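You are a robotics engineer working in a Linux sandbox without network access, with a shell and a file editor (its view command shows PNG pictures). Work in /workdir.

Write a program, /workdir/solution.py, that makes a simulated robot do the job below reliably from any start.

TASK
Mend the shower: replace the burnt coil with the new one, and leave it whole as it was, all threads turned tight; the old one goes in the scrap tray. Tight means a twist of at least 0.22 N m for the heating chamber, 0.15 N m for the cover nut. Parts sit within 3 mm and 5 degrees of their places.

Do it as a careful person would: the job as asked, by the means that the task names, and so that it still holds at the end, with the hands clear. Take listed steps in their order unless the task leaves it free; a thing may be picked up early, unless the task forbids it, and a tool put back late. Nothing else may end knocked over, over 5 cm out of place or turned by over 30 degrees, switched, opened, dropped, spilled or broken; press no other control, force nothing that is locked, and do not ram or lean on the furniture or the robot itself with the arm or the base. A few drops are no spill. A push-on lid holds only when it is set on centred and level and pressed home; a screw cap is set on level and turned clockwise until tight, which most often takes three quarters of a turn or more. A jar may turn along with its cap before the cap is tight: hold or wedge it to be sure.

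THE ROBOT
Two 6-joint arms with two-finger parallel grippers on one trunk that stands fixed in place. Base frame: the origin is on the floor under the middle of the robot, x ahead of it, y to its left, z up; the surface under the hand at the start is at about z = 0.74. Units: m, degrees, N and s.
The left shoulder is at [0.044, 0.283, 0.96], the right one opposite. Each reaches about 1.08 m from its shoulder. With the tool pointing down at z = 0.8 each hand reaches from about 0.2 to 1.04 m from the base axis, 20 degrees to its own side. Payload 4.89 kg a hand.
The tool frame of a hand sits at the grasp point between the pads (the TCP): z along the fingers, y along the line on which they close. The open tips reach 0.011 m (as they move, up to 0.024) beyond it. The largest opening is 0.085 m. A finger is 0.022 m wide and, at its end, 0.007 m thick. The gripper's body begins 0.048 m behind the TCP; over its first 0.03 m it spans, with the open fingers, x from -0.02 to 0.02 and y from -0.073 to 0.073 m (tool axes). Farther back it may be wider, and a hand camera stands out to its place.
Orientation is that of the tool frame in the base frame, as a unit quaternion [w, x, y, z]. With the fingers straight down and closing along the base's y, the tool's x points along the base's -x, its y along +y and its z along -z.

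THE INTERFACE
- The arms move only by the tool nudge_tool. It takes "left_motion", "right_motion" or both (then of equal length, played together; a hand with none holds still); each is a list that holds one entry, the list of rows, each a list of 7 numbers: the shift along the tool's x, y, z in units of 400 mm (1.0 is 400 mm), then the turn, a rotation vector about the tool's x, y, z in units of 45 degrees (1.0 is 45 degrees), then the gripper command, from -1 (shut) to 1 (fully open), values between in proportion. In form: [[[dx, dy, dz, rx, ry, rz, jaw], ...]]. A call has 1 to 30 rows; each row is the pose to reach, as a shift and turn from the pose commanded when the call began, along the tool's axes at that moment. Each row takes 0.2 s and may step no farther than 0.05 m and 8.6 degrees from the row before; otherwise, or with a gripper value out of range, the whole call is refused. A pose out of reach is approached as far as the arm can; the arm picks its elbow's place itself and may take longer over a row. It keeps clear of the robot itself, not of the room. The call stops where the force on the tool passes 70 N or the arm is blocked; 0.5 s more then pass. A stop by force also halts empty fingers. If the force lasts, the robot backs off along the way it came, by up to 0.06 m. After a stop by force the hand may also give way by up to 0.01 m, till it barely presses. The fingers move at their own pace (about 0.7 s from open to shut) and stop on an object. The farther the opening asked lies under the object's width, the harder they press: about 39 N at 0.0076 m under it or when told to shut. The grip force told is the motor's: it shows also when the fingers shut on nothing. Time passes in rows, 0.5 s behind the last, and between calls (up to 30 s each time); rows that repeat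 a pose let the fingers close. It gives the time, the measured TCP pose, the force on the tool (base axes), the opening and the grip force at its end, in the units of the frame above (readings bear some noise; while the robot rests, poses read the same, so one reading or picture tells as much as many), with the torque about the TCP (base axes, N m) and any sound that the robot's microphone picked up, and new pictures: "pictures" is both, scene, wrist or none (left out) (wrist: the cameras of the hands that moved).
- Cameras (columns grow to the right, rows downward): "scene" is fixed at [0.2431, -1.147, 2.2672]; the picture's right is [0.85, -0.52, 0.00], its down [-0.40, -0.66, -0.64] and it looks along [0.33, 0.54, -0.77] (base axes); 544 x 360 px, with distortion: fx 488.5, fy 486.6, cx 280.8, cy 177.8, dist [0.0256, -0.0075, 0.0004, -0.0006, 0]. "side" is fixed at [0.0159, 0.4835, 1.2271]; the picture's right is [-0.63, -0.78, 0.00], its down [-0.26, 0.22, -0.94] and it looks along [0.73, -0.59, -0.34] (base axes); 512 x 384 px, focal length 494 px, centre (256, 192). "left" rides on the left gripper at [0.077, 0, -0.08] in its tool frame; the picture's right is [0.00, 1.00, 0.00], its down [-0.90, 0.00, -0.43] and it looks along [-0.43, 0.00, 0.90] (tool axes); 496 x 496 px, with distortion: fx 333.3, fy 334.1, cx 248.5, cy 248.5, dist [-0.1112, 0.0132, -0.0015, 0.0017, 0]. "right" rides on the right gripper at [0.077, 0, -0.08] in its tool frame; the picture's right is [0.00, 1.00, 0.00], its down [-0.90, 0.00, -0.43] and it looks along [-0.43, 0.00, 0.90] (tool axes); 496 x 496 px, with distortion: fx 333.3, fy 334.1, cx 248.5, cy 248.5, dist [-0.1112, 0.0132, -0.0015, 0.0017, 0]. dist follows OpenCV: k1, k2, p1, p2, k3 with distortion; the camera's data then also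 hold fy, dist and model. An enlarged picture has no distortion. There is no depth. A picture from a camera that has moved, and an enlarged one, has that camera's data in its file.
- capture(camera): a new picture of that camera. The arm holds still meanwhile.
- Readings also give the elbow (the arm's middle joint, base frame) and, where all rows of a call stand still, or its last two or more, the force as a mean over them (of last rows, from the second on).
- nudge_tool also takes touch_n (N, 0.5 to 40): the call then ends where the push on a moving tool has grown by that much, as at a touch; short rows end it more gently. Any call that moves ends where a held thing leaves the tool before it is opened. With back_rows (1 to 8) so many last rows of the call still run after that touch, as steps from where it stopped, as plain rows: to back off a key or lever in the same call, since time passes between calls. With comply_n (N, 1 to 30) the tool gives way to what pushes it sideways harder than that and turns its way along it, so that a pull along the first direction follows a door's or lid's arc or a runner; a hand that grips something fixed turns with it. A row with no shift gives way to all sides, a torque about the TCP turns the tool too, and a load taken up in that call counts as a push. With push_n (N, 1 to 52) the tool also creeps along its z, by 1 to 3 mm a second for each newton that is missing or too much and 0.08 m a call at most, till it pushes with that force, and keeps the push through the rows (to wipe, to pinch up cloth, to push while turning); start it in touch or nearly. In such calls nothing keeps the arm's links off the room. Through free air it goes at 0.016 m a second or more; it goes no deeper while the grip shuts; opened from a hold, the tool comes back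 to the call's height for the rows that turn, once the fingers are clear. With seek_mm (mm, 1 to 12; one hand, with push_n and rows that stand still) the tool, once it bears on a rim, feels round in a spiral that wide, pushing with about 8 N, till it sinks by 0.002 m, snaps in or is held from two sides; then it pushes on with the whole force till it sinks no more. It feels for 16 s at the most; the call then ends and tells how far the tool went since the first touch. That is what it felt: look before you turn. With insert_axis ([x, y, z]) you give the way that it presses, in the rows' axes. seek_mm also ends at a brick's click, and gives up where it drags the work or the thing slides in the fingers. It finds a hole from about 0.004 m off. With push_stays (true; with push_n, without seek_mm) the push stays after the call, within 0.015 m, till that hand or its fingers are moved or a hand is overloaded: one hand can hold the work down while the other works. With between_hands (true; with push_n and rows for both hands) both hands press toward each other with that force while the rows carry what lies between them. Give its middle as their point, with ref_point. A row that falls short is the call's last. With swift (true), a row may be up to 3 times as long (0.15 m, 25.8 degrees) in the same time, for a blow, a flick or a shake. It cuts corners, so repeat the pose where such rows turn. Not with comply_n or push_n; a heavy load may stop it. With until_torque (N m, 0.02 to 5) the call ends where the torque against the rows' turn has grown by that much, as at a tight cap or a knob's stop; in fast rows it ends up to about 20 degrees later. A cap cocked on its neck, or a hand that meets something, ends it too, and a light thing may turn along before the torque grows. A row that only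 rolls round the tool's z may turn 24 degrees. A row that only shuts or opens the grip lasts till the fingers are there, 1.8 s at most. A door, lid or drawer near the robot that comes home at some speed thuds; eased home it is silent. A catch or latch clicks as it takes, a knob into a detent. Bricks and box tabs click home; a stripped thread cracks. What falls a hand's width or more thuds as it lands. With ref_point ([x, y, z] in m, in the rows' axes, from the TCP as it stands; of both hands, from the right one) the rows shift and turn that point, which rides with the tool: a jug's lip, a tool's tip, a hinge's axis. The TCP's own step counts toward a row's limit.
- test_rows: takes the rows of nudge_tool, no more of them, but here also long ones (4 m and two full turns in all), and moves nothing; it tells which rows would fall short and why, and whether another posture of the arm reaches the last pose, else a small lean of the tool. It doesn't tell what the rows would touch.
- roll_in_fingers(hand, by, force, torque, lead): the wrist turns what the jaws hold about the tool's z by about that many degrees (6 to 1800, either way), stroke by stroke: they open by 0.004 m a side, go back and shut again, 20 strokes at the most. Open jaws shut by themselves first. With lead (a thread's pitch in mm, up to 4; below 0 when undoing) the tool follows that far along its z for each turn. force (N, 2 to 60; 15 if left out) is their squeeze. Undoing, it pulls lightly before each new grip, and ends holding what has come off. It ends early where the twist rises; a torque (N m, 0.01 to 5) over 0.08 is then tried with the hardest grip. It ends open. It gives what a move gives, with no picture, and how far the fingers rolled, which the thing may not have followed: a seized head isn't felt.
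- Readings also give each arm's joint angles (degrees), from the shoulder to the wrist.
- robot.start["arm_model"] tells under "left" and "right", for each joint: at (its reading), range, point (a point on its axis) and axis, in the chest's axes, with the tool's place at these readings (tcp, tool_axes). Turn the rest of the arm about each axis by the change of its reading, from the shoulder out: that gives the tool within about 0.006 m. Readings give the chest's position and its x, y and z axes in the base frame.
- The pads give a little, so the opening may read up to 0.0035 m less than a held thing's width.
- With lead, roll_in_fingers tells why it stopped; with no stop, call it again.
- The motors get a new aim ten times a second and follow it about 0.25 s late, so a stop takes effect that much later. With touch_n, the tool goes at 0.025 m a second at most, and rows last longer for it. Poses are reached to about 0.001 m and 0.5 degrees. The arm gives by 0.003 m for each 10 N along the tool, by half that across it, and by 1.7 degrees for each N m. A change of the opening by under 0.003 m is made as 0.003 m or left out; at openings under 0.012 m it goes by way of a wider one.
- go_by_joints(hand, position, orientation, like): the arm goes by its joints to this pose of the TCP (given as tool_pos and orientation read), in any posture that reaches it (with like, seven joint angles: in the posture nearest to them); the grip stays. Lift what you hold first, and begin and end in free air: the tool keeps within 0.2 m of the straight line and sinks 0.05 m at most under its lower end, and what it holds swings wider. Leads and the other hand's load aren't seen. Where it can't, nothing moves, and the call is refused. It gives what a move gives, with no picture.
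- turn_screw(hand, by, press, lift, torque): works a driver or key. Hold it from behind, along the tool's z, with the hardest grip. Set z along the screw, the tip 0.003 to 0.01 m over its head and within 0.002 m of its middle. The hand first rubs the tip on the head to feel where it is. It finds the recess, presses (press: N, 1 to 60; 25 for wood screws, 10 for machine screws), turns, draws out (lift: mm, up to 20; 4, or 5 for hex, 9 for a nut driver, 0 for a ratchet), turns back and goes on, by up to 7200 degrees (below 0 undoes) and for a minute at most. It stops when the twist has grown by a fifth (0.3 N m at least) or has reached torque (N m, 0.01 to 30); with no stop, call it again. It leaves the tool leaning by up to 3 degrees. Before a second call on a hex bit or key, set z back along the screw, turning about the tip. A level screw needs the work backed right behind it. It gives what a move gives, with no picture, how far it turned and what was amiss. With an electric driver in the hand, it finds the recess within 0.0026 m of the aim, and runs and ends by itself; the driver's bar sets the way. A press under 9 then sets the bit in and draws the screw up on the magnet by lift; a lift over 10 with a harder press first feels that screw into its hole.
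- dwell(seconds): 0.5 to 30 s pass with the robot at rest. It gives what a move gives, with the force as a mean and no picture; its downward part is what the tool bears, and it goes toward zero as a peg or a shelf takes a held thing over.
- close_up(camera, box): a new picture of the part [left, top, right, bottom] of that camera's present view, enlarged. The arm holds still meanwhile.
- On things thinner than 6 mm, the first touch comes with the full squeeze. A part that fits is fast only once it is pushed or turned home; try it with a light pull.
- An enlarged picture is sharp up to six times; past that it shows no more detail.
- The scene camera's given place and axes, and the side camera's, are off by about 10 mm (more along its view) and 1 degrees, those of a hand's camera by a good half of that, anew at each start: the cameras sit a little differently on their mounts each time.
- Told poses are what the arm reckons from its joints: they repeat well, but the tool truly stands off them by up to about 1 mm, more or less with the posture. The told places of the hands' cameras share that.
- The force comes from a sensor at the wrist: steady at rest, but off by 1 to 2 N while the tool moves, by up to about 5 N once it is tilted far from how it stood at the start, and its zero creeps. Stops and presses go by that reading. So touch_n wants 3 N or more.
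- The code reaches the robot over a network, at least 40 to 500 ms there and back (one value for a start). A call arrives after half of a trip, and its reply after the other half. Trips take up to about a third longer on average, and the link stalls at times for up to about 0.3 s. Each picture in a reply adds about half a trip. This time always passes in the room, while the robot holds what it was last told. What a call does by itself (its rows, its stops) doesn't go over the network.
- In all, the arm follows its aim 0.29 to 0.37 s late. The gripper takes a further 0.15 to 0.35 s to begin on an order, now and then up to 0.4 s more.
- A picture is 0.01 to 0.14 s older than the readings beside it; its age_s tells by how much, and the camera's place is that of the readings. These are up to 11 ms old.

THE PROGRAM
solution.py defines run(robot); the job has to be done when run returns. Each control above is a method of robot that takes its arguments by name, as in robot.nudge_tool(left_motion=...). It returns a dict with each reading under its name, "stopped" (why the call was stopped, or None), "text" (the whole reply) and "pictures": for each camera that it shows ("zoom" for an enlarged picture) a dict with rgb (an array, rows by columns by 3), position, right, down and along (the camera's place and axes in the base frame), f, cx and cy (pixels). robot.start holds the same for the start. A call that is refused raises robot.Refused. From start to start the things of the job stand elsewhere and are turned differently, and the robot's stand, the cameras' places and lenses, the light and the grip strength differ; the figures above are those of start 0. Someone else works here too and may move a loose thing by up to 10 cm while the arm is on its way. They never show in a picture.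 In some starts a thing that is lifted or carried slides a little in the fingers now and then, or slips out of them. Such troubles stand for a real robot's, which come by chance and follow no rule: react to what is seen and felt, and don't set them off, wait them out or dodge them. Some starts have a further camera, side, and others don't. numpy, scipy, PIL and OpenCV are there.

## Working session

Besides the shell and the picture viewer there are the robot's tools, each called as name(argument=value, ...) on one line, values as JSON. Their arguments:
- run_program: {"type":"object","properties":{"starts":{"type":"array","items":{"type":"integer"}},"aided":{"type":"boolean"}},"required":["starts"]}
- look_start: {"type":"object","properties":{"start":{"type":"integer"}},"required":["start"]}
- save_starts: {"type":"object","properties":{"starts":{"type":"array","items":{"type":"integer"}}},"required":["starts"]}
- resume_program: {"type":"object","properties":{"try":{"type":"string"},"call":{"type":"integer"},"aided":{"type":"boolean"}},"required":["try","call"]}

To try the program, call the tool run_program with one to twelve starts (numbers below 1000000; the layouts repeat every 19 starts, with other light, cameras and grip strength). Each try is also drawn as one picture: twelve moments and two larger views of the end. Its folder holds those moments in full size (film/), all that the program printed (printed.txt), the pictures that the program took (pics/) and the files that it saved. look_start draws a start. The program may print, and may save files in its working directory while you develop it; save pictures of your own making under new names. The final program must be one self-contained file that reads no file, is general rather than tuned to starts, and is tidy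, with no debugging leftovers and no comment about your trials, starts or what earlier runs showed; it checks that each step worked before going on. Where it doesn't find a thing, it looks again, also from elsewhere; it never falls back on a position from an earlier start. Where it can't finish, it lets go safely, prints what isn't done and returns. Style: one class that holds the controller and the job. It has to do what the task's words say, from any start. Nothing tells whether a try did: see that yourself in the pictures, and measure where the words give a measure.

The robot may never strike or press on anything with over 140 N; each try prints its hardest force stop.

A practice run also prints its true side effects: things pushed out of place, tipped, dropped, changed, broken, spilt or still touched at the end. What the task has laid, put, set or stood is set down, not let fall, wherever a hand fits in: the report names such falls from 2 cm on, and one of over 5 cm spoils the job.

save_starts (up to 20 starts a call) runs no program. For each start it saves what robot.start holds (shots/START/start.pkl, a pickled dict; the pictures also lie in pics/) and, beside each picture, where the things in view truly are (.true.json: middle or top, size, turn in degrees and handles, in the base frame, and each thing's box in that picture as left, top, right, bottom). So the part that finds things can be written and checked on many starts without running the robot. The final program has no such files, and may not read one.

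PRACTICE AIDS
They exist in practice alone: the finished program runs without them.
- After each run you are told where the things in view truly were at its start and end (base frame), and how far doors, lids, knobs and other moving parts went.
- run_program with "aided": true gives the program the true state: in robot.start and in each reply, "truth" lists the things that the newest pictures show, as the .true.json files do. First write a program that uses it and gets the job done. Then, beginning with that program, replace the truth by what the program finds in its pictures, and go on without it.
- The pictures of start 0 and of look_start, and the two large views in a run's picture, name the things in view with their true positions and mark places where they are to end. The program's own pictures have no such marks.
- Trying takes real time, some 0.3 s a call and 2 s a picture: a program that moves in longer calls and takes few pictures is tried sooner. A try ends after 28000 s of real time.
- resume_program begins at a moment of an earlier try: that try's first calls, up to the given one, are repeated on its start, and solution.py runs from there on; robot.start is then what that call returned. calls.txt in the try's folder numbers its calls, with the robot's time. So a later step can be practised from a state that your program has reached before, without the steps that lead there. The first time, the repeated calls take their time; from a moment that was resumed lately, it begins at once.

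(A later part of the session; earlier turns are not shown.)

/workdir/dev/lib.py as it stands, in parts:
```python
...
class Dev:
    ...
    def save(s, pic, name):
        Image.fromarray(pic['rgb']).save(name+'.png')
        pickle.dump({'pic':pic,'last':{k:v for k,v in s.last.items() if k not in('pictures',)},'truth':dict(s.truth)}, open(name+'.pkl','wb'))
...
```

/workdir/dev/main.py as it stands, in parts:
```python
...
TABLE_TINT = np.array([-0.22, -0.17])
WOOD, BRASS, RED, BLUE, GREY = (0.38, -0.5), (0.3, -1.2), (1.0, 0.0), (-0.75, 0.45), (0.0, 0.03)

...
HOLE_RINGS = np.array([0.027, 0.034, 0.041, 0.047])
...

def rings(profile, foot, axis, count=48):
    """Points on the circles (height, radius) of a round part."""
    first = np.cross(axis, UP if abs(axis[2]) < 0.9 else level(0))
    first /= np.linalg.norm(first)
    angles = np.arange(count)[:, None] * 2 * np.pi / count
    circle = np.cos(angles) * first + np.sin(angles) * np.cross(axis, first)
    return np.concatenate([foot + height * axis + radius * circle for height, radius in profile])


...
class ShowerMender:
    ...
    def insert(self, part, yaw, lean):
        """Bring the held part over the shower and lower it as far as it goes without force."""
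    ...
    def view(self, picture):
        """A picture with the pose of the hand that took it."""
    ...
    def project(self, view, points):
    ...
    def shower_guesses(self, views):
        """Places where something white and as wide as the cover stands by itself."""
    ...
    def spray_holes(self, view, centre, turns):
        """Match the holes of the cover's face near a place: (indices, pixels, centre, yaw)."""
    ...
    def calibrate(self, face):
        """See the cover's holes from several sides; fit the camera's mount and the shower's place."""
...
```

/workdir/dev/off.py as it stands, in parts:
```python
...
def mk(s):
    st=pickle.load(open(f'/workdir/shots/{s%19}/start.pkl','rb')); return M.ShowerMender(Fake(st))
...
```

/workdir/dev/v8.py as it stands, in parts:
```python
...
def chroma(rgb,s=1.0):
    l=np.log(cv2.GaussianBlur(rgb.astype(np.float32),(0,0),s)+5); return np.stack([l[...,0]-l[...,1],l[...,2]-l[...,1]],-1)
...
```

```bash
cd /workdir; sed -n 800,1140p dev/main.py; cat dev/off.py dev/t1.py dev/t2.py
```

```text
        pixels = self.project(view, GRID + height * UP).astype(np.float32)
        return cv2.remap(mask.astype(np.uint8), pixels, None, cv2.INTER_NEAREST) > 0

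    def tinted(self, view, tint, spread):
        return np.linalg.norm(view.chroma - self.white - tint, axis=-1) < spread

    def fingers(self, view):
        """The pixels that the fingers and the gripper may cover."""
        mask = np.zeros(view.chroma.shape[:2], np.uint8)
        tip, half = finger_reach(view.opening) + 0.002, view.opening / 2
        boxes = [[(x, side * y, z) for x in (-0.014, 0.014)
                  for y, z in ((half - 0.002, tip), (half + 0.013, tip), (half - 0.002, -0.03),
                               (half + 0.04, -0.03))] for side in (-1, 1)]
        for box in boxes:
            pixels = self.project(view, np.array(box) @ view.axes.T + view.position)
            cv2.fillConvexPoly(mask, cv2.convexHull(np.clip(pixels, -9999, 9999).astype(np.int32)), 1)
        return mask > 0

    # ---------------------------------------------------------------- the table and the shower

    def survey(self):
        """Find the shower, calibrate the camera on it, and map the table."""
        self.set_opening(FULL_OPENING)
        views = []
        for lookouts in (LOOKOUTS, FURTHER_LOOKOUTS):
            for lookout in lookouts:
                self.travel(np.array(lookout), 0)
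                views.append(self.look())
            table = np.median([view.chroma[60:300] for view in views], axis=(0, 1, 2))
            self.white = table - TABLE_TINT
            if any(self.calibrate(guess) for guess in self.shower_guesses(views)):
                break
        else:
            raise RuntimeError("the shower was not found")
        for part in self.parts:
            part.floor = self.table
            if part.fitted:
                part.foot = self.seat(part)
        if not any(self.see_tray(view) for view in views[::-1]):
            self.tray = None
        self.map_table(views)
        if self.tray is None:
            self.find_tray()
        spots = [spot for view in views for spot in self.spots(view, self.coil)]
        self.coil.foot = spots[0] if spots else None

    def shower_guesses(self, views):
        """Places where something white and as wide as the cover stands by itself."""
        height = self.table + 0.12
        seen = white = table = 0
        for view in views:
            visible = self.from_above(view, ~self.fingers(view), height)
            seen = seen + visible
            white = white + (visible & self.from_above(view, self.tinted(view, GREY, 0.16), height))
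            table = table + (visible & self.from_above(view, self.tinted(view, TABLE_TINT, 0.14), height))
        radius = np.hypot(*np.mgrid[-30:31, -30:31]) * CELL

        def share(count, kernel):
            total = [cv2.filter2D(np.float32(image), -1, np.float32(kernel)) for image in (count, seen)]
            return total[0] / (total[1] + 0.3 * kernel.sum())

        score = share(white, radius < 0.055) * share(table, (radius > 0.085) & (radius < 0.12))
        score[(level_distance(GRID, ARM_AXIS) > 0.95) | (GRID[..., 0] < 0.45)] = 0
        for _ in range(3):
            guess = GRID[np.unravel_index(score.argmax(), score.shape)]
            score[level_distance(GRID, guess) < 0.1] = 0
            yield guess + (self.table + FACE_HEIGHT) * UP

    def spray_holes(self, view, centre, turns):
        """Match the holes of the cover's face near a place: (indices, pixels, centre, yaw)."""
        blur = max(0.9, 0.0006 / self.pixel_size(view, centre))
        image = cv2.GaussianBlur(np.log(view.picture["rgb"].astype(np.float32).mean(2) + 8), (0, 0), blur)
        xx, yy, xy = (cv2.Sobel(image, -1, *order) / 4 for order in ((2, 0), (0, 2), (1, 1)))
        bowl, curve = ((xx + yy) / 2 - np.hypot((xx - yy) / 2, xy)) * blur ** 2, xx + yy
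        v, u = np.nonzero(((bowl == ndimage.maximum_filter(bowl, 5)) & (bowl > 0.008))[2:-2, 2:-2])
        v, u = v + 2, u + 2
        if len(u) < 40:
            return None
        shifts = [(before - after) / (2 * (before + after - 2 * curve[v, u]) - 1e-9)
                  for before, after in ((curve[v, u - 1], curve[v, u + 1]), (curve[v - 1, u], curve[v + 1, u]))]
        pixels, strength = np.c_[u, v] + np.clip(shifts, -1, 1).T, bowl[v, u]
        dots = (self.onto_level(view, pixels, centre[2]) - centre) @ [1, 1j, 0]
        near = np.abs(dots) < 0.085
        if near.sum() < 40:
            return None
        near &= strength > 0.4 * np.sort(strength[near])[-40]
        pixels, dots = pixels[near], dots[near]

        steps = np.arange(-0.03, 0.03, 0.0008)
        shifts = (steps + 1j * steps[:, None]).ravel()
        radii, scales = np.abs(dots - shifts[:, None]), np.arange(0.85, 1.16, 0.0125)
        fine = np.arange(0, 0.2, 0.0001)
        on_ring = np.exp(-(np.abs(fine[:, None] - HOLE_RINGS).min(1) / 0.0008) ** 2)
        votes = np.array([on_ring[(radii * scale / 0.0001).astype(int)].sum(1) for scale in scales])
        best = np.unravel_index(votes.argmax(), votes.shape)
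        plane = np.c_[dots.real, dots.imag]
        tree = cKDTree(plane)

        def pairs(model):
            return tree.query(np.c_[model.real, model.imag])

        models = [SPRAY_HOLES * np.exp(1j * np.radians(turn)) / scales[best[0]] + shifts[best[1]]
                  for turn in turns]
        chosen = np.argmax([np.exp(-(pairs(model)[0] / 0.0012) ** 2).sum() for model in models])
        misses, partners = pairs(models[chosen])
        found = misses < 0.0018
        pattern = np.c_[SPRAY_HOLES.real, SPRAY_HOLES.imag]
        for _ in range(2):
            warp = cv2.findHomography(pattern[found], plane[partners[found]])[0] if found.sum() > 30 else None
            if warp is None:
                return None
            misses, partners = tree.query(cv2.perspectiveTransform(pattern[None], warp)[0])
            found = misses < 0.0007
        if found.sum() < 50:
            return None
        shift = shifts[best[1]]
        return SimpleNamespace(view=view, holes=SPRAY_HOLES[found], yaw=turns[chosen],
                               flat=self.undistort(view, pixels[partners[found]]),
                               centre=centre + [shift.real, shift.imag, 0])

    @staticmethod
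    def hole_errors(match, origin, axes, centre, yaw):
        """How far, in mm, the matched holes lie off their lines of sight."""
        holes = match.holes * np.exp(1j * np.radians(yaw))
        local = (np.c_[holes.real, holes.imag, 0 * holes.real] + centre - origin) @ axes
        return 1000 * (local[:, :2] - match.flat * local[:, 2:]).ravel()

    def face_pose(self, match):
        """The centre and yaw of a level cover face."""
        fit = least_squares(lambda x: self.hole_errors(match, *self.eye(match.view), x[:3], x[3]),
                            np.r_[match.centre, match.yaw], x_scale=[0.001, 0.001, 0.001, 1])
        return fit.x[:3], fit.x[3]

    def calibrate(self, face):
        """See the cover's holes from several sides; fit the camera's mount and the shower's place."""
        matches, turns = [], np.arange(-90, 90, 0.5)
        for back, height, turn, lean in ((0.12, 0.19, 0, 0), (0.1, 0.11, 0, 30), (0.03, 0.1, 130, 0),
                                         (0.03, 0.1, 0, 0), (0.03, 0.1, -130, 0)):
            position = face - back * level(heading(face - ARM_AXIS)) + height * UP
            self.travel(position, bearing(position) + turn, lean)
            match = (self.spray_holes(self.look_closely(face, 0.2), face, turns)
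                     or self.spray_holes(self.look(), face, turns))
            if match is None:
                return False
            matches.append(match)
            face, turns = matches[0].centre, matches[0].yaw + np.arange(-5, 5, 0.5)

        def mount(x):
            return CAMERA_PLACE + x[:3] / 1000, CAMERA_AXES @ Rotation.from_rotvec(x[3:6], degrees=True).as_matrix()

        def errors(x):
            place, axes = mount(x)
            return np.concatenate([self.hole_errors(
                match, match.view.picture["position"] + match.view.axes @ (place - CAMERA_PLACE),
                match.view.axes @ axes, face + x[6:9] / 1000, x[9]) for match in matches])

        fit = least_squares(errors, np.r_[np.zeros(9), matches[0].yaw], loss="soft_l1", f_scale=0.3)
        if np.median(np.abs(fit.fun)) > 0.4:
            return False
        self.camera_place, self.camera_axes = mount(fit.x)
        face = np.mean([self.face_pose(match)[0] for match in matches[2:]], axis=0)
        self.shower = face - FACE_HEIGHT * UP
        self.table = self.shower[2]
        self.cover_yaw = self.cover.yaw = fit.x[9]
        return True

    def map_table(self, views):
        """Note where the table is, and how high the things that stay on it are."""
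        green = np.any([self.from_above(view, self.tinted(view, TABLE_TINT, 0.14), self.table)
                        for view in views], axis=0)
        seen = np.any([self.from_above(view, ~self.fingers(view), self.table) for view in views], axis=0)
        green = ndimage.binary_opening(green, iterations=1)
        labels, _ = ndimage.label(green)
        top = labels == np.bincount(labels[green]).argmax()
        hull = cv2.convexHull(cv2.findNonZero(top.astype(np.uint8)))
        self.bare = cv2.fillConvexPoly(np.zeros(top.shape, np.uint8), hull, 1) > 0
        covered = self.bare & seen & ~green
        wood = np.sum([self.from_above(view, self.large(view, self.tinted(view, WOOD, 0.25), 0.001),
                                       self.table + 0.006) for view in views], axis=0) > 0
        wood &= covered & (level_distance(GRID, self.shower) < 0.17)
        fixed = np.zeros(top.shape, np.float32)
        if wood.any():
            board = cv2.boxPoints(cv2.minAreaRect(cv2.findNonZero(wood.astype(np.uint8))))
            cv2.fillConvexPoly(fixed, np.rint(board).astype(np.int32), 0.016)
        behind = GRID - self.shower
        fixed[(np.abs(behind[..., 1]) < 0.035) & (behind[..., 0] > 0) & (behind[..., 0] < 0.15)] = 0.07
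        fixed[level_distance(GRID, self.shower) < BODY_RADIUS] = BODY_HEIGHT
        core = ndimage.binary_opening(~green & ~(~self.bare & (behind[..., 0] < 0)), np.ones((35, 35)))
        tall = ndimage.binary_dilation(core & covered, iterations=8, mask=covered)
        fixed[tall & (fixed == 0)] = 0.27
        fixed[~self.bare & (behind[..., 0] > 0.1)] = 0.27
        self.fixed = fixed

    def large(self, view, mask, area):
        """The pieces of a mask that cover at least this area of the table."""
        labels, _ = ndimage.label(mask)
        size = (self.eye(view)[0][2] - self.table) / view.matrix[0, 0]
        return mask & (np.bincount(labels.ravel()) * size ** 2 > area)[labels]

    def see_tray(self, view):
        """Note where the tray is, if the picture shows all of it."""
        red = self.from_above(view, self.tinted(view, RED, 0.5), self.table + 0.011)
        red &= level_distance(GRID, self.eye(view)[0]) < 0.5
        for outline in cv2.findContours(red.astype(np.uint8), cv2.RETR_EXTERNAL, cv2.CHAIN_APPROX_NONE)[0]:
            (column, row), sides, _ = cv2.minAreaRect(outline)
            if 0.085 < min(sides) * CELL < 0.16 and 0.115 < max(sides) * CELL < 0.2:
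                self.tray = GRID[0, 0] + [row * CELL, column * CELL, self.table]
                return True
        return False

    def find_tray(self):
        for lookout in LOOKOUTS[::-1] + FURTHER_LOOKOUTS[::-1]:
            self.travel(np.array(lookout), 0)
            if self.see_tray(self.look()):
                return
        raise RuntimeError("the scrap tray was not found")

    # ---------------------------------------------------------------- loose parts

    def blobs(self, view):
        """The labelled things in a picture that are not table, and the pixels that may hide some."""
        fixture = self.large(view, self.tinted(view, WOOD, 0.25), 0.0006)
        hidden = self.fingers(view) | ndimage.binary_dilation(fixture, iterations=3)
        things = ndimage.binary_opening(~self.tinted(view, TABLE_TINT, 0.14) & ~hidden)
        labels, _ = ndimage.label(things)
        hidden[[0, -1]] = hidden[:, [0, -1]] = True
        return labels, hidden

    def spots(self, view, part):
        """The places of things in a picture that have a part's size, the likeliest first."""
        labels, _ = self.blobs(view)
        coloured = self.tinted(view, part.tint, 0.45)
        spots = []
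        for label, span in enumerate(ndimage.find_objects(labels), 1):
            v, u = np.nonzero(labels[span] == label)
            if len(u) < 25:
                continue
            pixels = np.c_[u + span[1].start, v + span[0].start]
            spot = self.onto_level(view, pixels.mean(0), self.table + min(part.length / 2, 0.03))[0]
            extent = max(cv2.minAreaRect(pixels)[1]) * self.pixel_size(view, spot)
            whole = np.hypot(part.length, 2 * part.radius)
            if 1.3 * part.radius < extent < 1.4 * whole and self.bare[self.cells(spot)] \
                    and not self.fixed[self.cells(spot)] > 0.02:
                spots.append((coloured[span][v, u].mean() < 0.01, abs(np.log(extent / whole)), spot))
        return [spot for *_, spot in sorted(spots, key=lambda entry: entry[:2])]

    def find(self, part):
        """Find a loose part: where it was seen last, then near there, then anywhere."""
        lookouts = [np.array(lookout) for lookout in LOOKOUTS + FURTHER_LOOKOUTS]
        last = self.shower
        if part.foot is not None:
            last = part.foot + part.length / 2 * part.axis
            if self.measure(part, last):
                return
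            lookouts.sort(key=lambda lookout: level_distance(lookout, last))
            lookouts.insert(0, np.r_[last[:2] - 0.06 * level(bearing(last))[:2], self.table + 0.25])
        part.foot = None
        self.set_opening(FULL_OPENING)
        tried = [other.foot + other.length / 2 * other.axis for other in self.parts if other.foot is not None]
        for lookout in lookouts:
            self.travel(lookout, bearing(lookout))
            for spot in self.spots(self.look(), part):
                if all(level_distance(spot, place) > 0.03 for place in tried):
                    if self.measure(part, spot):
                        return
                    tried.append(spot)
        raise RuntimeError(f"the {part.name} was not found")

    def measure(self, part, spot):
        """Look closely at a place and note how a part lies there; false if it is not there."""
        self.set_opening(FULL_OPENING)
        for _ in range(3):
            height = self.table + 0.085 + max(part.length if part is not self.coil else 0, 0.01)
            position = np.r_[spot[:2] - 0.01 * level(bearing(spot))[:2], height]
            row = np.r_[position, bearing(position), 0]
            position = position + self.rise_needed(row, self.heights(0.016)) * UP
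            self.travel(position, bearing(position))
            view = self.look_closely(spot, 0.05 + np.hypot(part.length, 2 * part.radius))
            pose = self.cover_pose(view, spot) if part is self.cover else self.outline_pose(view, part)
            if pose is None:
                return False
            part.foot, part.axis = pose
            before, spot = spot, part.foot + part.length / 2 * part.axis
            if level_distance(before, spot) < 0.015:
                break
        return True

    def cover_pose(self, view, spot):
        face = FACE_HEIGHT - self.cover.seat
        match = self.spray_holes(view, np.r_[spot[:2], self.table + face], np.arange(-90, 90, 0.5))
        if match is None:
            return None
        centre, self.cover.yaw = self.face_pose(match)
        return np.r_[centre[:2], self.cover.floor], UP

    def outline_pose(self, view, part):
        """The foot and axis for which a part's outline fits that of a thing in the picture."""
        labels, hidden = self.blobs(view)
        edge_of_hidden = ndimage.binary_dilation(hidden, iterations=3)
        coloured = self.tinted(view, part.tint, 0.45 if part.tint is not GREY else 0.2)
        origin, axes = self.eye(view)
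        directions = np.array([level(angle)[:2] for angle in range(0, 360, 6)]).T
        sizes = np.bincount(labels.ravel())
        best = None
        for label in np.argsort(-sizes[1:])[:3] + 1:
            mask = labels == label
            v, u = np.nonzero(mask & ~ndimage.binary_erosion(mask))
            middle = self.onto_level(view, [u.mean(), v.mean()], part.floor + part.radius)[0]
            if sizes[label] * self.pixel_size(view, middle) ** 2 < part.radius ** 2 \
                    or coloured[mask].mean() < 0.01:
                continue
            extents = self.undistort(view, np.c_[u, v]) @ directions
            cut = edge_of_hidden[v, u][extents.argmax(0)]
            depth = (middle - origin) @ axes[:, 2]

            def pose(x):
                centre = middle + [x[0] / 1000, x[1] / 1000, 0]
                if len(x) == 2:
                    return np.r_[centre[:2], part.floor], UP
                return centre - part.length / 2 * level(x[2]), level(x[2])

            def errors(x):
                local = (rings(part.profile, *pose(x)) - origin) @ axes
                beyond = 1000 * depth * ((local[:, :2] / local[:, 2:] @ directions).max(0) - extents.max(0))
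                return np.where(cut, np.minimum(beyond, 0), beyond)

            for start in [(0, 0)] + [(0, 0, angle) for angle in range(0, 360, 45)]:
                fit = least_squares(errors, start, loss="soft_l1", f_scale=0.3, diff_step=None)
                error = np.abs(fit.fun).sum() / max((~cut).sum(), 1)
                if cut.mean() < 0.45 and (best is None or error < best[0]):
                    best = error, pose(fit.x)
        self.fit_error = best[0] if best else None
        return best[1] if best and best[0] < 0.7 else None


def run(robot):
    ShowerMender(robot).run()
import sys,pickle,numpy as np,cv2,time
from types import SimpleNamespace as NS
from PIL import Image
import main as M
np.set_printoptions(precision=4,suppress=True,linewidth=200)
class Fake:
    Refused=Exception
    def __init__(s,start): s.start=start
def mk(s):
    st=pickle.load(open(f'/workdir/shots/{s%19}/start.pkl','rb')); return M.ShowerMender(Fake(st))
def view(m,f):
    d=pickle.load(open(f,'rb')); m.state.update(d['last']); v=m.view(d['pic']); v.truth=d.get('truth'); return v
from off import *
out=[]
for s in [0,1,2,3,4,5,6,7,10,13,14,15]:
    m=mk(s); D=f'runs/009_start{s}/'
    V=[view(m,D+f'ov{k}.pkl') for k in range(3)]
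    m.white=np.median([v.chroma[60:300] for v in V],axis=(0,1,2))-M.TABLE_TINT
    S=np.array(V[2].truth['spray cover']['centre'])
    g=list(m.shower_guesses(V))
    seq=iter(['cal0','cal6','cal3','cal1','cal4'])
    m.travel=lambda *a,**k:None; m.look_closely=lambda *a:view(m,D+next(seq)+'.pkl')
    t=time.time(); ok=m.calibrate(g[0])
    print(s,'guess',((g[0]-S)*1000)[:2].round(),ok,((m.shower-[S[0],S[1],0.74])*1000).round(2),((m.camera_place-M.CAMERA_PLACE)*1000).round(1),round(m.cover_yaw,2),round(time.time()-t,1))
    for p in m.parts:
        p.floor=m.table
        if p.fitted: p.foot=m.seat(p)
    print('   tray',[m.see_tray(v) for v in V],((m.tray-S-[-0.04,0.33,0])*1000)[:2].round(),end=' ')
    m.map_table(V)
    v=view(m,D+'coilz.pkl'); T=v.truth['new coil']; C=np.array(T['centre'])
    print('spots',[[((x-C)*1000)[:2].round().tolist() for x in m.spots(vv,m.coil)] for vv in V])
    t=time.time(); p=m.outline_pose(v,m.coil)
    print('   coil',m.fit_error, p and ((p[0]+p[1]*0.0255-C)*1000).round(1),p and round(M.wrap(M.heading(-p[1])-T['yaw']),1),T['yaw'],round(time.time()-t,1))
    if p:
        m.coil.foot,m.coil.axis=p
        G=m.lying_grasps(m.coil); print('   ',[int(m.room(g,m.coil)*1000) for g in G],m.room(m.coil_grasp(m.coil,M.heading(m.coil.axis),-45),m.coil),m.lean_for_tray())
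    h=m.heights(0); im=np.stack([np.clip(h*900+50*(h>0),0,255),m.bare*70,0*h],-1).astype(np.uint8)
    for part in m.casing:
        part.fitted=False; pl=m.free_places(part); part.foot=pl[0]
        r,c=m.cells(pl[0]); cv2.circle(im,(int(c),int(r)),int(part.radius/M.CELL),(255,255,255),1)
    out.append(im[::-1,::-1][:,30:-30])
Image.fromarray(np.vstack([np.hstack(out[i:i+4]) for i in (0,4,8)])).save('dev/v.png')
from off import *
m=mk(5); D='runs/009_start5/'
V=[view(m,D+f'ov{k}.pkl') for k in range(3)]
m.white=np.median([v.chroma[60:300] for v in V],axis=(0,1,2))-M.TABLE_TINT
S=np.array(V[2].truth['spray cover']['centre'])
g=list(m.shower_guesses(V)); print(np.array(g)-S)
for n in ['cal0','cal6','cal3']:
    for c in (g[0],S+[0,0,0.031]):
        r=m.spray_holes(view(m,D+n+'.pkl'),c,np.arange(-90,90,.5)); print(n,r and (len(r.holes),r.centre-S,r.yaw))
m=mk(2); D='runs/009_start2/'
V=[view(m,D+f'ov{k}.pkl') for k in range(3)]
m.white=np.median([v.chroma[60:300] for v in V],axis=(0,1,2))-M.TABLE_TINT
ims=[]
for n in ['coilz','ov1','ov0']:
    v=view(m,D+n+'.pkl'); l,h=m.blobs(v); im=v.picture['rgb'].copy(); im[h]=im[h]//2+np.uint8([0,0,120]); im[l==0]=im[l==0]//2; ims.append(im)
    if n=='coilz':
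        for (x,y) in [(110,200),(250,400),(60,450),(330,170),(165,150),(110,380)]: print((x,y),(v.chroma[y,x]-m.white).round(2))
Image.fromarray(np.hstack(ims)).save('dev/v.png')
```

View /workdir/start0/pics/000_scene.png

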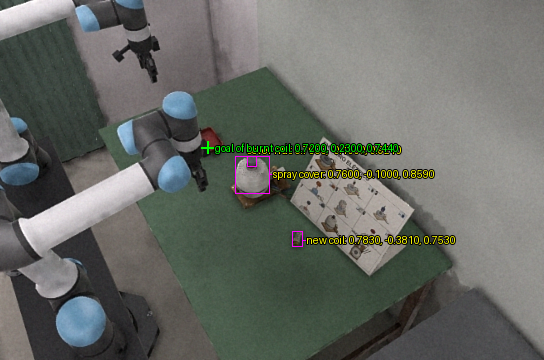

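```bash
cd /workdir; python - <<'E'
import re
p='dev/main.py'; s=open(p).read()
s=s.replace("(0.38, -0.5), (0.3, -1.2)","(0.27, -0.36), (0.23, -1.0)")
s=s.replace("height = self.table + 0.12\n        seen","height = self.table + 0.095\n        seen")
open(p,'w').write(s)
E
python dev/t2.py; cat dev/lib.py | head -80
```

```text
[[-0.02   0.004  0.031]
 [-0.408 -0.052  0.031]
 [-0.408  0.096  0.031]]
cal0 (97, array([-0.0004,  0.0044,  0.031 ]), np.float64(-0.5))
cal0 (97, array([-0.0004,  0.0044,  0.031 ]), np.float64(-0.5))
cal6 (92, array([0.0012, 0.0044, 0.031 ]), np.float64(-0.5))
cal6 (92, array([0.0012, 0.0044, 0.031 ]), np.float64(-0.5))
cal3 (111, array([-0.0044, -0.0052,  0.031 ]), np.float64(0.0))
cal3 (111, array([-0.0044, -0.0052,  0.031 ]), np.float64(0.0))
(110, 200) [ 0.23 -1.01]
(250, 400) [ 0.24 -0.32]
(60, 450) [ 0.26 -0.32]
(330, 170) [-0.2  -0.17]
(165, 150) [-0.1  -0.16]
(110, 380) [ 0.23 -0.33]
import numpy as np, cv2, pickle, time
T0=time.time()
from scipy.spatial.transform import Rotation as Rot, Slerp
from PIL import Image

def quat2R(q):
    return Rot.from_quat([q[1], q[2], q[3], q[0]]).as_matrix()
def R2quat(R):
    x,y,z,w = Rot.from_matrix(R).as_quat(); return [w,x,y,z]
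DOWN = np.diag([-1.0, 1.0, -1.0])
def Rz(d): return Rot.from_euler('z', d, degrees=True).as_matrix()
def Ry(d): return Rot.from_euler('y', d, degrees=True).as_matrix()
def Rx(d): return Rot.from_euler('x', d, degrees=True).as_matrix()
def down(yaw=0, pitch=0):
    # pitch>0: fingers lean to point forward (+x at yaw 0)
    return Rz(yaw) @ Ry(-pitch) @ DOWN
np.set_printoptions(precision=4, suppress=True, linewidth=200)
class Dev:
    def __init__(s, robot):
        s.r = robot; s.last = robot.start; s.n=0
        s.cmd = {h: s.meas(h) for h in ('left','right')}
        s.jaw = {h: (1.0 if s.last[h+'_gripper_width']>0.08 else s.last[h+'_gripper_width']/0.0425-1) for h in ('left','right')}
        s.truth={}
        s.note(robot.start)
    def note(s, rep):
        if 'right_tool_pos' in rep or 'left_tool_pos' in rep: s.last = {**s.last, **rep}
        for t in rep.get('truth', []) or []:
            s.truth[t['name']] = t
    def meas(s, h):
        return np.array(s.last[h+'_tool_pos'], float), quat2R(s.last[h+'_orientation'])
    def show(s, h, tag=''):
        l=s.last
        p,R=s.meas(h)
        print(f"[{tag}] wall={time.time()-T0:.0f} t={l['time_s']} p={p} z={R[:,2]} yaw={np.degrees(np.arctan2(-R[1,0],-R[0,0])):.1f} F={l[h+'_ft_force']} T={l[h+'_ft_torque']} w={l[h+'_gripper_width']} g={l[h+'_gripper_force']} j6={l[h+'_joint angles'][-1]} stop={str(l.get('stopped'))[:70]}")
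    def rows(s, h, poses, jaws):
        p0,R0 = s.cmd[h]
        return [list(map(float, np.r_[R0.T@(p-p0)/0.4, Rot.from_matrix(R0.T@R).as_rotvec(degrees=True)/45, j])) for (p,R),j in zip(poses,jaws)]
    def play(s, h, poses, jaws, **kw):
        rep = s.r.nudge_tool(**{h+'_motion': [s.rows(h,poses,jaws)]}, **kw)
        s.note(rep); s.jaw[h]=jaws[-1]
        if rep.get('stopped') or any(k in kw for k in ('push_n','comply_n')): s.cmd[h]=s.meas(h)
        else: s.cmd[h]=poses[-1]
        return rep
    def move(s, h, p=None, R=None, jaw=None, step=0.04, astep=8.0, hold=0, **kw):
        p0,R0 = s.cmd[h]
        p = p0 if p is None else np.array(p,float); R = R0 if R is None else R
        jaw = s.jaw[h] if jaw is None else jaw
        rv = Rot.from_matrix(R0.T@R).as_rotvec(degrees=True)
        n = max(1,int(np.ceil(max(np.linalg.norm(p-p0)/step, np.linalg.norm(rv)/astep))))
        poses=[(p0+(p-p0)*k/n, R0@Rot.from_rotvec(rv*k/n,degrees=True).as_matrix()) for k in range(1,n+1)]
        poses += [poses[-1]]*hold
        for i in range(0,len(poses),30):
            ch=poses[i:i+30]
            rep=s.play(h,ch,[jaw]*len(ch),**kw)
            if rep.get('stopped'): break
        return rep
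    def grip(s,h,w,**kw):
        j = float(np.clip(w/0.0425-1,-1,1))
        return s.play(h,[s.cmd[h]],[j],**kw)
    def save(s, pic, name):
        Image.fromarray(pic['rgb']).save(name+'.png')
        pickle.dump({'pic':pic,'last':{k:v for k,v in s.last.items() if k not in('pictures',)},'truth':dict(s.truth)}, open(name+'.pkl','wb'))
    def cap(s, cam, name=None):
        rep=s.r.capture(camera=cam); s.note(rep)
        pic=rep['pictures'][cam]
        if name: s.save(pic,name)
        return pic
    def zoom(s, cam, box, name=None):
        rep=s.r.close_up(camera=cam, box=[int(b) for b in box]); s.note(rep)
        pic=rep['pictures']['zoom']
        if name: s.save(pic,name)
        return pic
    def zoom_at(s, cam, pic, P, size, name=None):
        u,v = project(pic,P)
        d = (np.array(P)-pic['position'])@pic['along']
        r = size/2*pic['f']/d
        H,W=pic['rgb'].shape[:2]
        r=min(r,min(H,W)/2-1)
        u=np.clip(u,r,W-r); v=np.clip(v,r,H-r)
        return s.zoom(cam,[u-r,v-r,u+r,v+r],name)
```

View /workdir/dev/v.png

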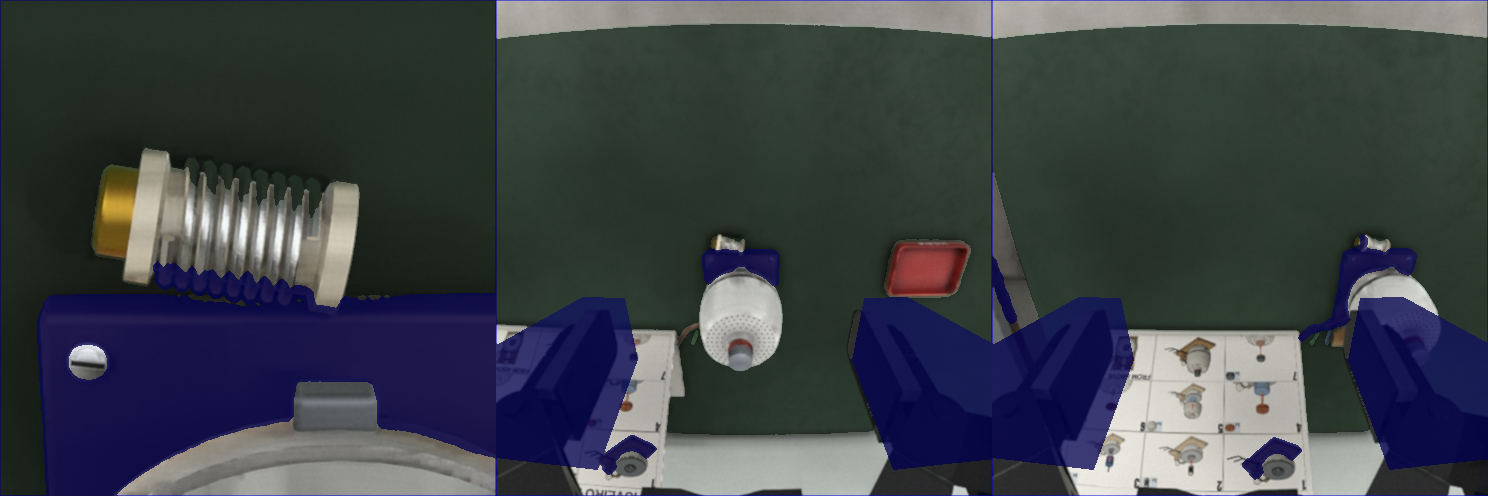

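```bash
cd /workdir; python - <<'E'
p='dev/main.py'; s=open(p).read()
old=s[s.index("        boxes = [[(x, side * y, z) for x in (-0.014, 0.014)"):s.index("        for box in boxes:")]
new='''        boxes = [[(x, side * y, z) for x in (-0.014, 0.014)
                  for y, z in ((half - 0.002, tip), (half + 0.013, tip), (half - 0.002, -0.03),
                               (half + 0.04, -0.03), (0.01, -0.065), (0.08, -0.065))]
                 for side in (-1, 1)]
        boxes.append([(x, y, -0.046) for x in (-0.022, 0.022) for y in (-0.06, 0, 0.06)])
'''
s=s.replace(old,new)
open(p,'w').write(s)
E
python dev/t2.py >/dev/null; cp dev/v.png dev/v2.png; time python dev/t1.py
```

```text
0 guess [ 4. -8.] True [-0.85  0.3  -1.32] [-12.3   3.8  12.8] 0.08 0.3
   tray [False, False, True] [-0.  2.] spots [[[-5.0, 0.0], [87.0, 202.0], [78.0, 181.0], [-311.0, -359.0]], [[-5.0, 4.0], [84.0, 212.0], [82.0, 189.0]], []]
   coil 0.14019381039927628 [-0.1  0.7 -0.8] 0.3 -135.0 0.1
    [30, 1, 30, 0, 0, 12, 30, 0, 0, 30, 12, 20, 0, 30, 20, 8, 0, 30, 30, 0] 0 15Traceback (most recent call last):
  File "/workdir/dev/t1.py", line 11, in <module>
    t=time.time(); ok=m.calibrate(g[0])
                      ~~~~~~~~~~~^^^^^^
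  File "/workdir/dev/main.py", line 943, in calibrate
    or self.spray_holes(self.look(), face, turns))
                        ~~~~~~~~~^^
  File "/workdir/dev/main.py", line 753, in look
    reply = self.robot.capture(camera="right")
            ^^^^^^^^^^^^^^^^^^
AttributeError: 'Fake' object has no attribute 'capture'

real	0m1.466s
user	0m1.675s
sys	0m0.116s
```

View /workdir/dev/v.png

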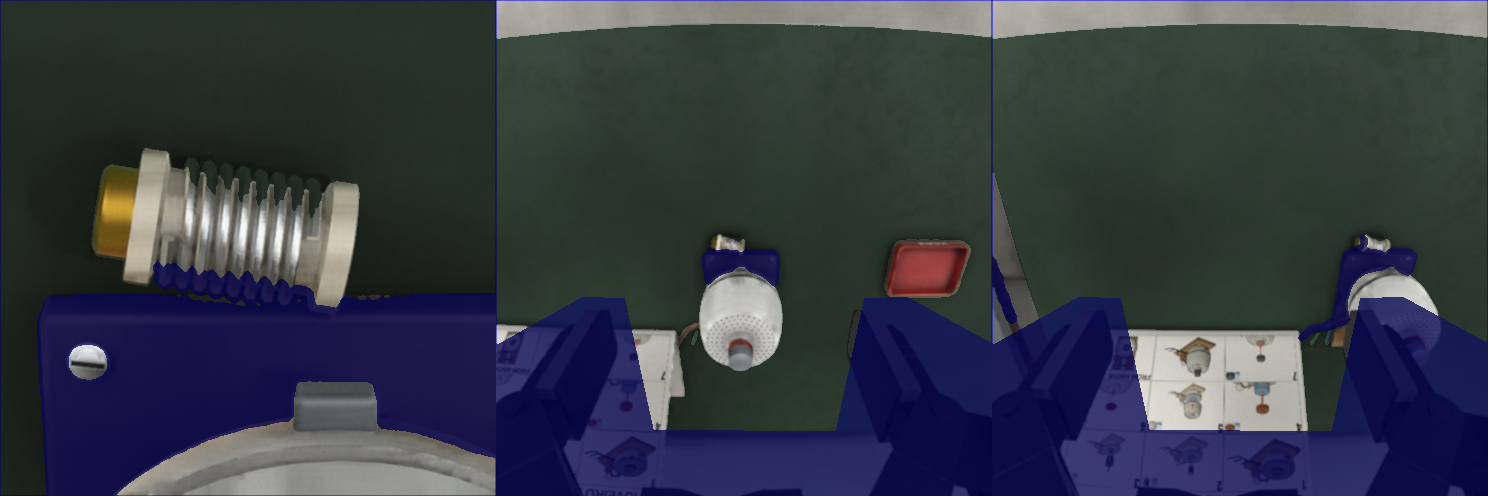

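```bash
cd /workdir; sed -i 's/boxes.append(\[(x, y, -0.046)/boxes.append([(x, y, -0.056)/' dev/main.py; cat > dev/t3.py <<'E'
from off import *
for s in [0,1,2,3,4,5,6,7,10,13,14,15]:
    m=mk(s); D=f'runs/009_start{s}/'
    V=[view(m,D+f'ov{k}.pkl') for k in range(3)]
    m.white=np.median([v.chroma[60:300] for v in V],axis=(0,1,2))-M.TABLE_TINT
    S=np.array(V[2].truth['spray cover']['centre'])
    g=list(m.shower_guesses(V))
    print(s,[((x-S)*1000)[:2].round().tolist() for x in g],end=' ')
    for n in ['cal0','cal6','cal3','cal1','cal4']:
        r=m.spray_holes(view(m,D+n+'.pkl'),g[0],np.arange(-90,90,.5)); print(r and len(r.holes),end=' ')
    print()
E
python dev/t3.py
```

```text
0 [[4.0, -8.0], [100.0, -188.0], [132.0, -432.0]] 91 87 112 96 100 
1 [[-34.0, -8.0], [-454.0, 36.0], [-454.0, 200.0]] None None None None None 
2 [[-26.0, -12.0], [-454.0, 36.0], [-454.0, 200.0]] 95 86 111 95 102 
3 [[-28.0, -12.0], [84.0, -368.0], [148.0, -164.0]] 95 90 None 95 102 
4 [[-20.0, 10.0], [-408.0, 18.0], [144.0, -354.0]] 94 87 111 97 102 
5 [[-20.0, 4.0], [-408.0, -52.0], [-408.0, 96.0]] 97 92 111 97 101 
6 [[8.0, -12.0], [168.0, -200.0], [164.0, -452.0]] 95 92 112 95 102 
7 [[-6.0, -6.0], [182.0, -122.0], [-226.0, 622.0]] 96 90 111 94 102 
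10 [[-32.0, -4.0], [92.0, -316.0], [-408.0, 72.0]] 96 89 None 98 102 
13 [[-14.0, 0.0], [146.0, -316.0], [154.0, -216.0]] 95 90 111 96 102 
14 [[-30.0, -8.0], [-450.0, 36.0], [-450.0, 200.0]] 93 87 None 96 None 
15 [[-14.0, 2.0], [70.0, -190.0], [98.0, -382.0]] 95 88 111 97 102 
```

```bash
cd /workdir; python - <<'E'
p='dev/main.py'; s=open(p).read()
s=s.replace("near = np.abs(dots) < 0.085","near = np.abs(dots) < 0.1")
old=s[s.index("        steps = np.arange(-0.03, 0.03, 0.0008)"):s.index("        radii, scales = np.abs(dots")]
new='''        shifts = square_grid(0.06, 0.003)
        on_face = np.abs(np.abs(dots - shifts[:, None]) - HOLE_RINGS.mean()) < 0.013
        shifts = shifts[on_face.sum(1).argmax()] + square_grid(0.018, 0.0008)
'''
s=s.replace(old,new)
s=s.replace("fine = np.arange(0, 0.2, 0.0001)","fine = np.arange(0, 0.3, 0.0001)")
s=s.replace('''def rings(profile''','''def square_grid(half, step):
    """The points of a square round the origin, as complex numbers."""
    steps = np.arange(-half, half, step)
    return (steps + 1j * steps[:, None]).ravel()


def rings(profile''',1)
open(p,'w').write(s)
E
python dev/t3.py; time python dev/t1.py
```

```text
0 [[4.0, -8.0], [100.0, -188.0], [132.0, -432.0]] 91 87 112 96 100 
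1 [[-34.0, -8.0], [-454.0, 36.0], [-454.0, 200.0]] 95 92 112 94 101 
2 [[-26.0, -12.0], [-454.0, 36.0], [-454.0, 200.0]] 95 86 111 95 102 
3 [[-28.0, -12.0], [84.0, -368.0], [148.0, -164.0]] 95 90 112 95 102 
4 [[-20.0, 10.0], [-408.0, 18.0], [144.0, -354.0]] 94 87 111 97 102 
5 [[-20.0, 4.0], [-408.0, -52.0], [-408.0, 96.0]] 97 92 111 97 101 
6 [[8.0, -12.0], [168.0, -200.0], [164.0, -452.0]] 95 92 112 95 102 
7 [[-6.0, -6.0], [182.0, -122.0], [-226.0, 622.0]] 96 90 111 94 102 
10 [[-32.0, -4.0], [92.0, -316.0], [-408.0, 72.0]] 96 89 106 98 102 
13 [[-14.0, 0.0], [146.0, -316.0], [154.0, -216.0]] 95 90 111 96 102 
14 [[-30.0, -8.0], [-450.0, 36.0], [-450.0, 200.0]] 93 87 111 96 102 
15 [[-14.0, 2.0], [70.0, -190.0], [98.0, -382.0]] 95 88 111 97 102 
0 guess [ 4. -8.] True [-0.85  0.3  -1.32] [-12.3   3.8  12.8] 0.08 0.2
   tray [False, False, True] [-0.  2.] spots [[[-5.0, 0.0], [87.0, 202.0], [78.0, 181.0], [-311.0, -359.0]], [[-5.0, 4.0], [84.0, 212.0], [82.0, 189.0]], []]
   coil 0.14019346419110162 [-0.1  0.7 -0.8] 0.3 -135.0 0.1
    [30, 1, 30, 0, 0, 12, 30, 0, 0, 30, 12, 20, 0, 30, 20, 8, 0, 30, 30, 0] 0 15
1 guess [-34.  -8.] True [ 0.74 -0.52  0.67] [-2.8  2.9  4.4] -0.22 0.2
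   tray [False, True, True] [2. 0.] spots [[[-3.0, -4.0], [243.0, -39.0]], [[-4.0, -0.0], [238.0, -27.0]], [[-7.0, 7.0]]]
   coil 0.15632268280451675 [ 1.2 -0.2  1.2] -0.4 98.0 0.1
    [1, 1, 1, 4, 4, 1, 1, 4, 4, 1, 20, 0, 20, 0, 12, 0, 30, 0, 0, 0] 0.008 25
2 guess [-26. -12.] True [-0.25  0.23 -0.22] [ 1.4  4.5 -2.2] 0.15 0.2
   tray [False, True, True] [4. 0.] spots [[[-6.0, 7.0], [191.0, -51.0], [194.0, -79.0]], [[-7.0, -1.0], [192.0, -68.0], [180.0, -466.0]], [[-7.0, 6.0]]]
   coil 0.12255643492823351 [1.2 0.6 0.3] 0.4 -100.0 0.1
    [0, 0, 0, 0, 0, 0, 0, 0, 0, 0, 0, 0, 0, 0, 0, 0, 0, 0, 0, 0] 0 25
3 guess [-28. -12.] True [ 0.24 -0.68 -0.2 ] [ -1.4   4.  -10.3] 0.12 0.2
   tray [False, True, True] [2. 0.] spots [[[-3.0, -4.0], [-234.0, 73.0], [-232.0, -563.0], [276.0, -91.0]], [[-1.0, -1.0], [-233.0, 325.0], [270.0, -446.0], [273.0, -79.0], [-231.0, -315.0]], [[-3.0, 8.0]]]
   coil 0.1583896191603042 [ 0.8 -0.2  0.3] 0.3 -68.0 0.1
    [30, 30, 30, 30, 30, 30, 20, 30, 30, 30, 0, 30, 0, 30, 20, 30, 0, 30, 30, 4] 0.03 15
4 guess [-20.  10.] True [ 0.15 -0.03  0.7 ] [ 2.2 -3.7 -6.8] -0.02 0.2
   tray [False, True, True] [4. 2.] spots [[[-9.0, -0.0], [-485.0, 211.0], [23.0, 97.0]], [[-12.0, 6.0], [-485.0, 460.0], [23.0, 108.0]], [[-25.0, 18.0]]]
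   coil 0.0675597428950067 [0.5 0.8 1.2] 0.5 -30.0 0.1
    [20, 30, 0, 30, 30, 0, 0, 30, 30, 0, 30, 30, 0, 30, 30, 0, 0, 30, 30, 0] 0.02 25
5 guess [-20.   4.] True [ 0.46 -0.02  1.1 ] [  6.9  -2.1 -11.9] 0.04 0.2
   tray [False, False, True] [4. 4.] spots [[[-6.0, -2.0]], [[-6.0, 1.0], [166.0, -469.0]], [[-6.0, 7.0], [397.0, 202.0]]]
   coil 0.18492251844888583 [0.6 0.1 1.6] 0.4 96.0 0.1
    [0, 30, 0, 30, 12, 20, 0, 30, 30, 0, 20, 0, 20, 0, 20, 0, 20, 0, 0, 0] 0.03 35
6 guess [  8. -12.] True [ 0.32 -0.72 -1.11] [ 3.9 -2.7 -4.2] 0.03 0.2
   tray [False, False, True] [2. 2.] spots [[[-0.0, -1.0], [286.0, 212.0], [249.0, 273.0], [296.0, 235.0]], [[0.0, 3.0]], []]
   coil 0.17211175069690865 [ 0.9 -0.  -0.6] 0.5 63.0 0.1
    [30, 30, 30, 30, 30, 30, 30, 30, 30, 30, 30, 0, 30, 0, 30, 0, 30, 0, 30, 30] 0.03 15
7 guess [-6. -6.] True [ 0.17 -1.31 -0.37] [ 2.4 -3.1 -8.7] -0.36 0.2
   tray [False, True, True] [ 4. -2.] spots [[[-1.0, -4.0], [216.0, -48.0]], [[-3.0, 0.0], [221.0, -39.0]], [[-5.0, 6.0]]]
   coil 0.1551732047561604 [ 0.7 -0.1  0.1] -0.1 82.0 0.1
    [0, 0, 0, 0, 0, 0, 0, 0, 0, 0, 0, 0, 0, 0, 0, 0, 4, 0, 0, 0] 0.001 15
10 guess [-32.  -4.] True [-0.04  0.99 -0.37] [ 2.9  9.8 -5.4] -0.05 0.2
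   tray [False, True, True] [2. 2.] spots [[[-8.0, 0.0], [-423.0, -405.0]], [[-9.0, 6.0], [-423.0, -154.0], [82.0, 73.0]], [[-12.0, 13.0]]]
   coil 0.057789905433985676 [0.3 2.  0.1] 0.3 -3.0 0.1
    [0, 20, 0, 20, 0, 8, 0, 20, 0, 0, 0, 30, 0, 30, 8, 20, 0, 30, 30, 0] 0 15
13 guess [-14.   0.] True [-0.33  0.03 -0.96] [ 2.2 -0.4 -3.9] 0.14 0.2
   tray [False, False, True] [2. 2.] spots [[[-3.0, -2.0]], [[-2.0, 5.0]], []]
   coil 0.10523092950546697 [ 0.3 -0.4 -0.5] 0.2 -34.0 0.1
    [30, 30, 30, 30, 30, 30, 30, 30, 30, 30, 30, 30, 30, 30, 30, 30, 30, 30, 30, 30] 0.03 25
14 guess [-30.  -8.] True [-0.12 -0.22 -0.49] [-5.3 -3.   4.6] 0.12 0.2
   tray [False, True, True] [4. 0.] spots [[[-9.0, 2.0]], [[-13.0, 7.0], [98.0, 248.0]], []]
   coil 0.06191607819355928 [1.9 0.4 0. ] 0.1 -12.0 0.1
    [0, 30, 0, 30, 0, 0, 0, 30, 0, 0, 30, 30, 30, 30, 30, 30, 30, 30, 30, 30] 0 25
15 guess [-14.   2.] True [-0.12  0.15  0.08] [-2.9  0.6 -1.5] -0.1 0.2
   tray [False, True, True] [4. 2.] spots [[[-4.0, 0.0], [114.0, 200.0]], [[-5.0, 6.0], [105.0, 215.0]], []]
   coil 0.06538680379973519 [1.  0.8 0.6] 0.2 -172.0 0.1
    [30, 1, 30, 0, 0, 20, 30, 0, 0, 30, 30, 30, 30, 30, 30, 30, 30, 30, 30, 30] 0 15
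real	0m10.169s
user	0m12.026s
sys	0m0.195s
```

View /workdir/dev/v.png

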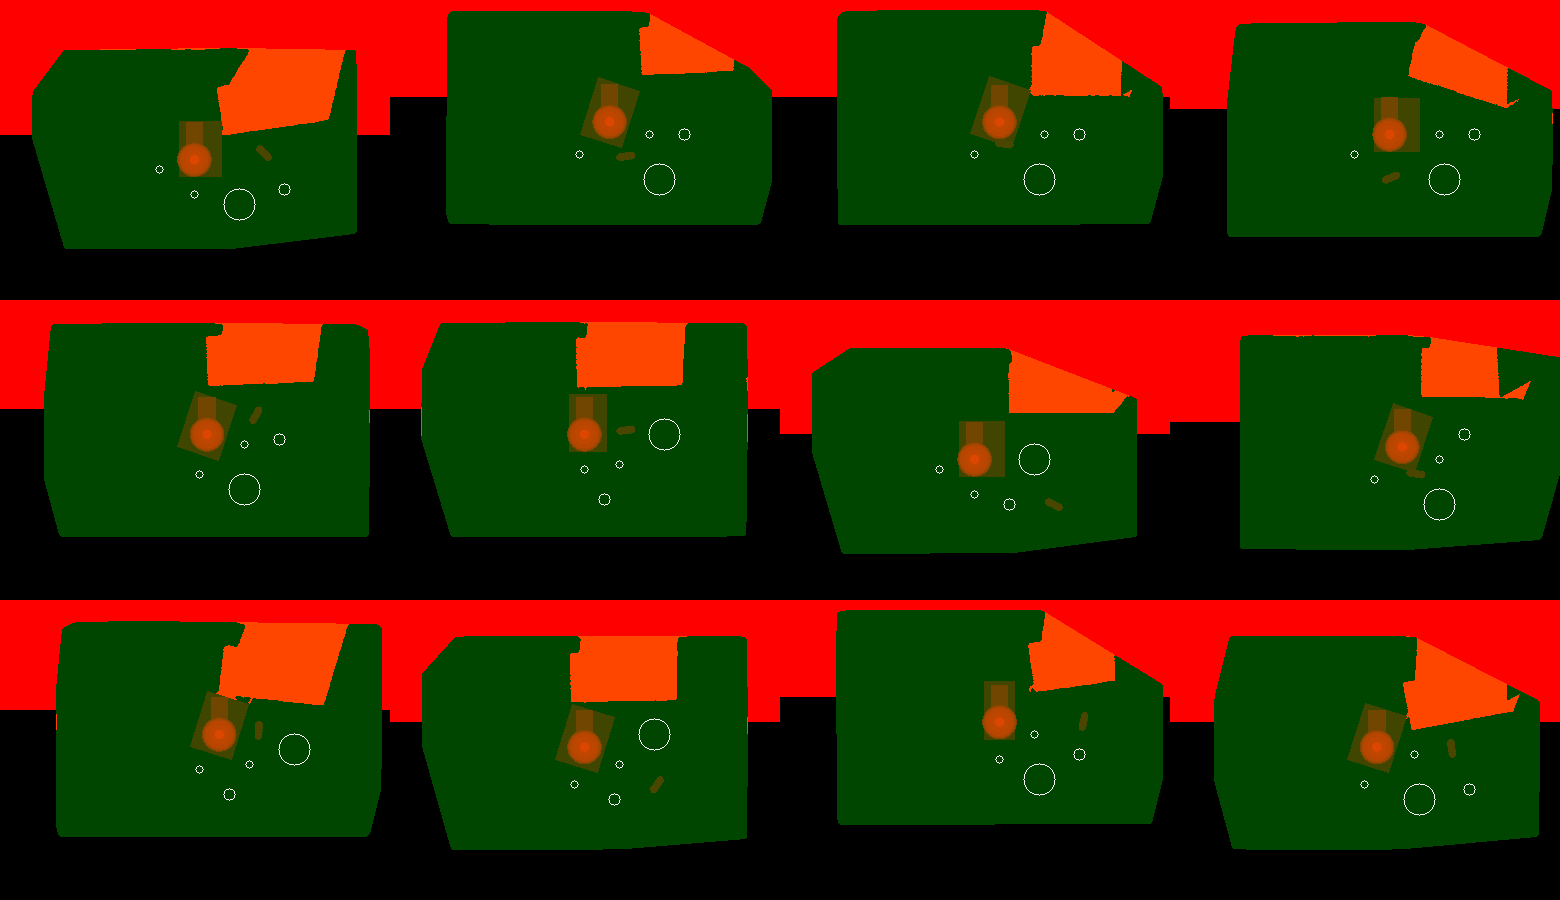

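```bash
cd /workdir; python - <<'E'
import sys; sys.path.insert(0,'dev')
from off import *
# rectified view of the board in several starts
ims=[]
for s in [0,2,4,7,10,14]:
    m=mk(s); D=f'runs/009_start{s}/'
    V=[view(m,D+f'ov{k}.pkl') for k in range(3)]
    m.white=np.median([v.chroma[60:300] for v in V],axis=(0,1,2))-M.TABLE_TINT
    g=list(m.shower_guesses(V)); seq=iter(['cal0','cal6','cal3','cal1','cal4'])
    m.travel=lambda *a,**k:None; m.look_closely=lambda *a:view(m,D+next(seq)+'.pkl')
    m.calibrate(g[0])
    row=[]
    for n in ['ov0','cal3','cal4','cal5']:
        v=view(m,D+n+'.pkl')
        X,Y=np.meshgrid(np.arange(0.2,-0.15,-0.0014),np.arange(0.175,-0.175,-0.0014),indexing='ij')
        P=np.stack([X,Y,0*X+0.01],-1)+m.shower
        im=cv2.remap(v.picture['rgb'],m.project(v,P).astype(np.float32),None,cv2.INTER_LINEAR)
        f=lambda x,y:(int((0.175-y)/0.0014),int((0.2-x)/0.0014))
        cv2.rectangle(im,f(-0.075,0.0575),f(0.135,-0.0575),(255,255,0),1)
        row.append(im)
    ims.append(np.vstack(row))
Image.fromarray(np.hstack(ims)).save('dev/v.png')
E
```

```text
(no output)
```

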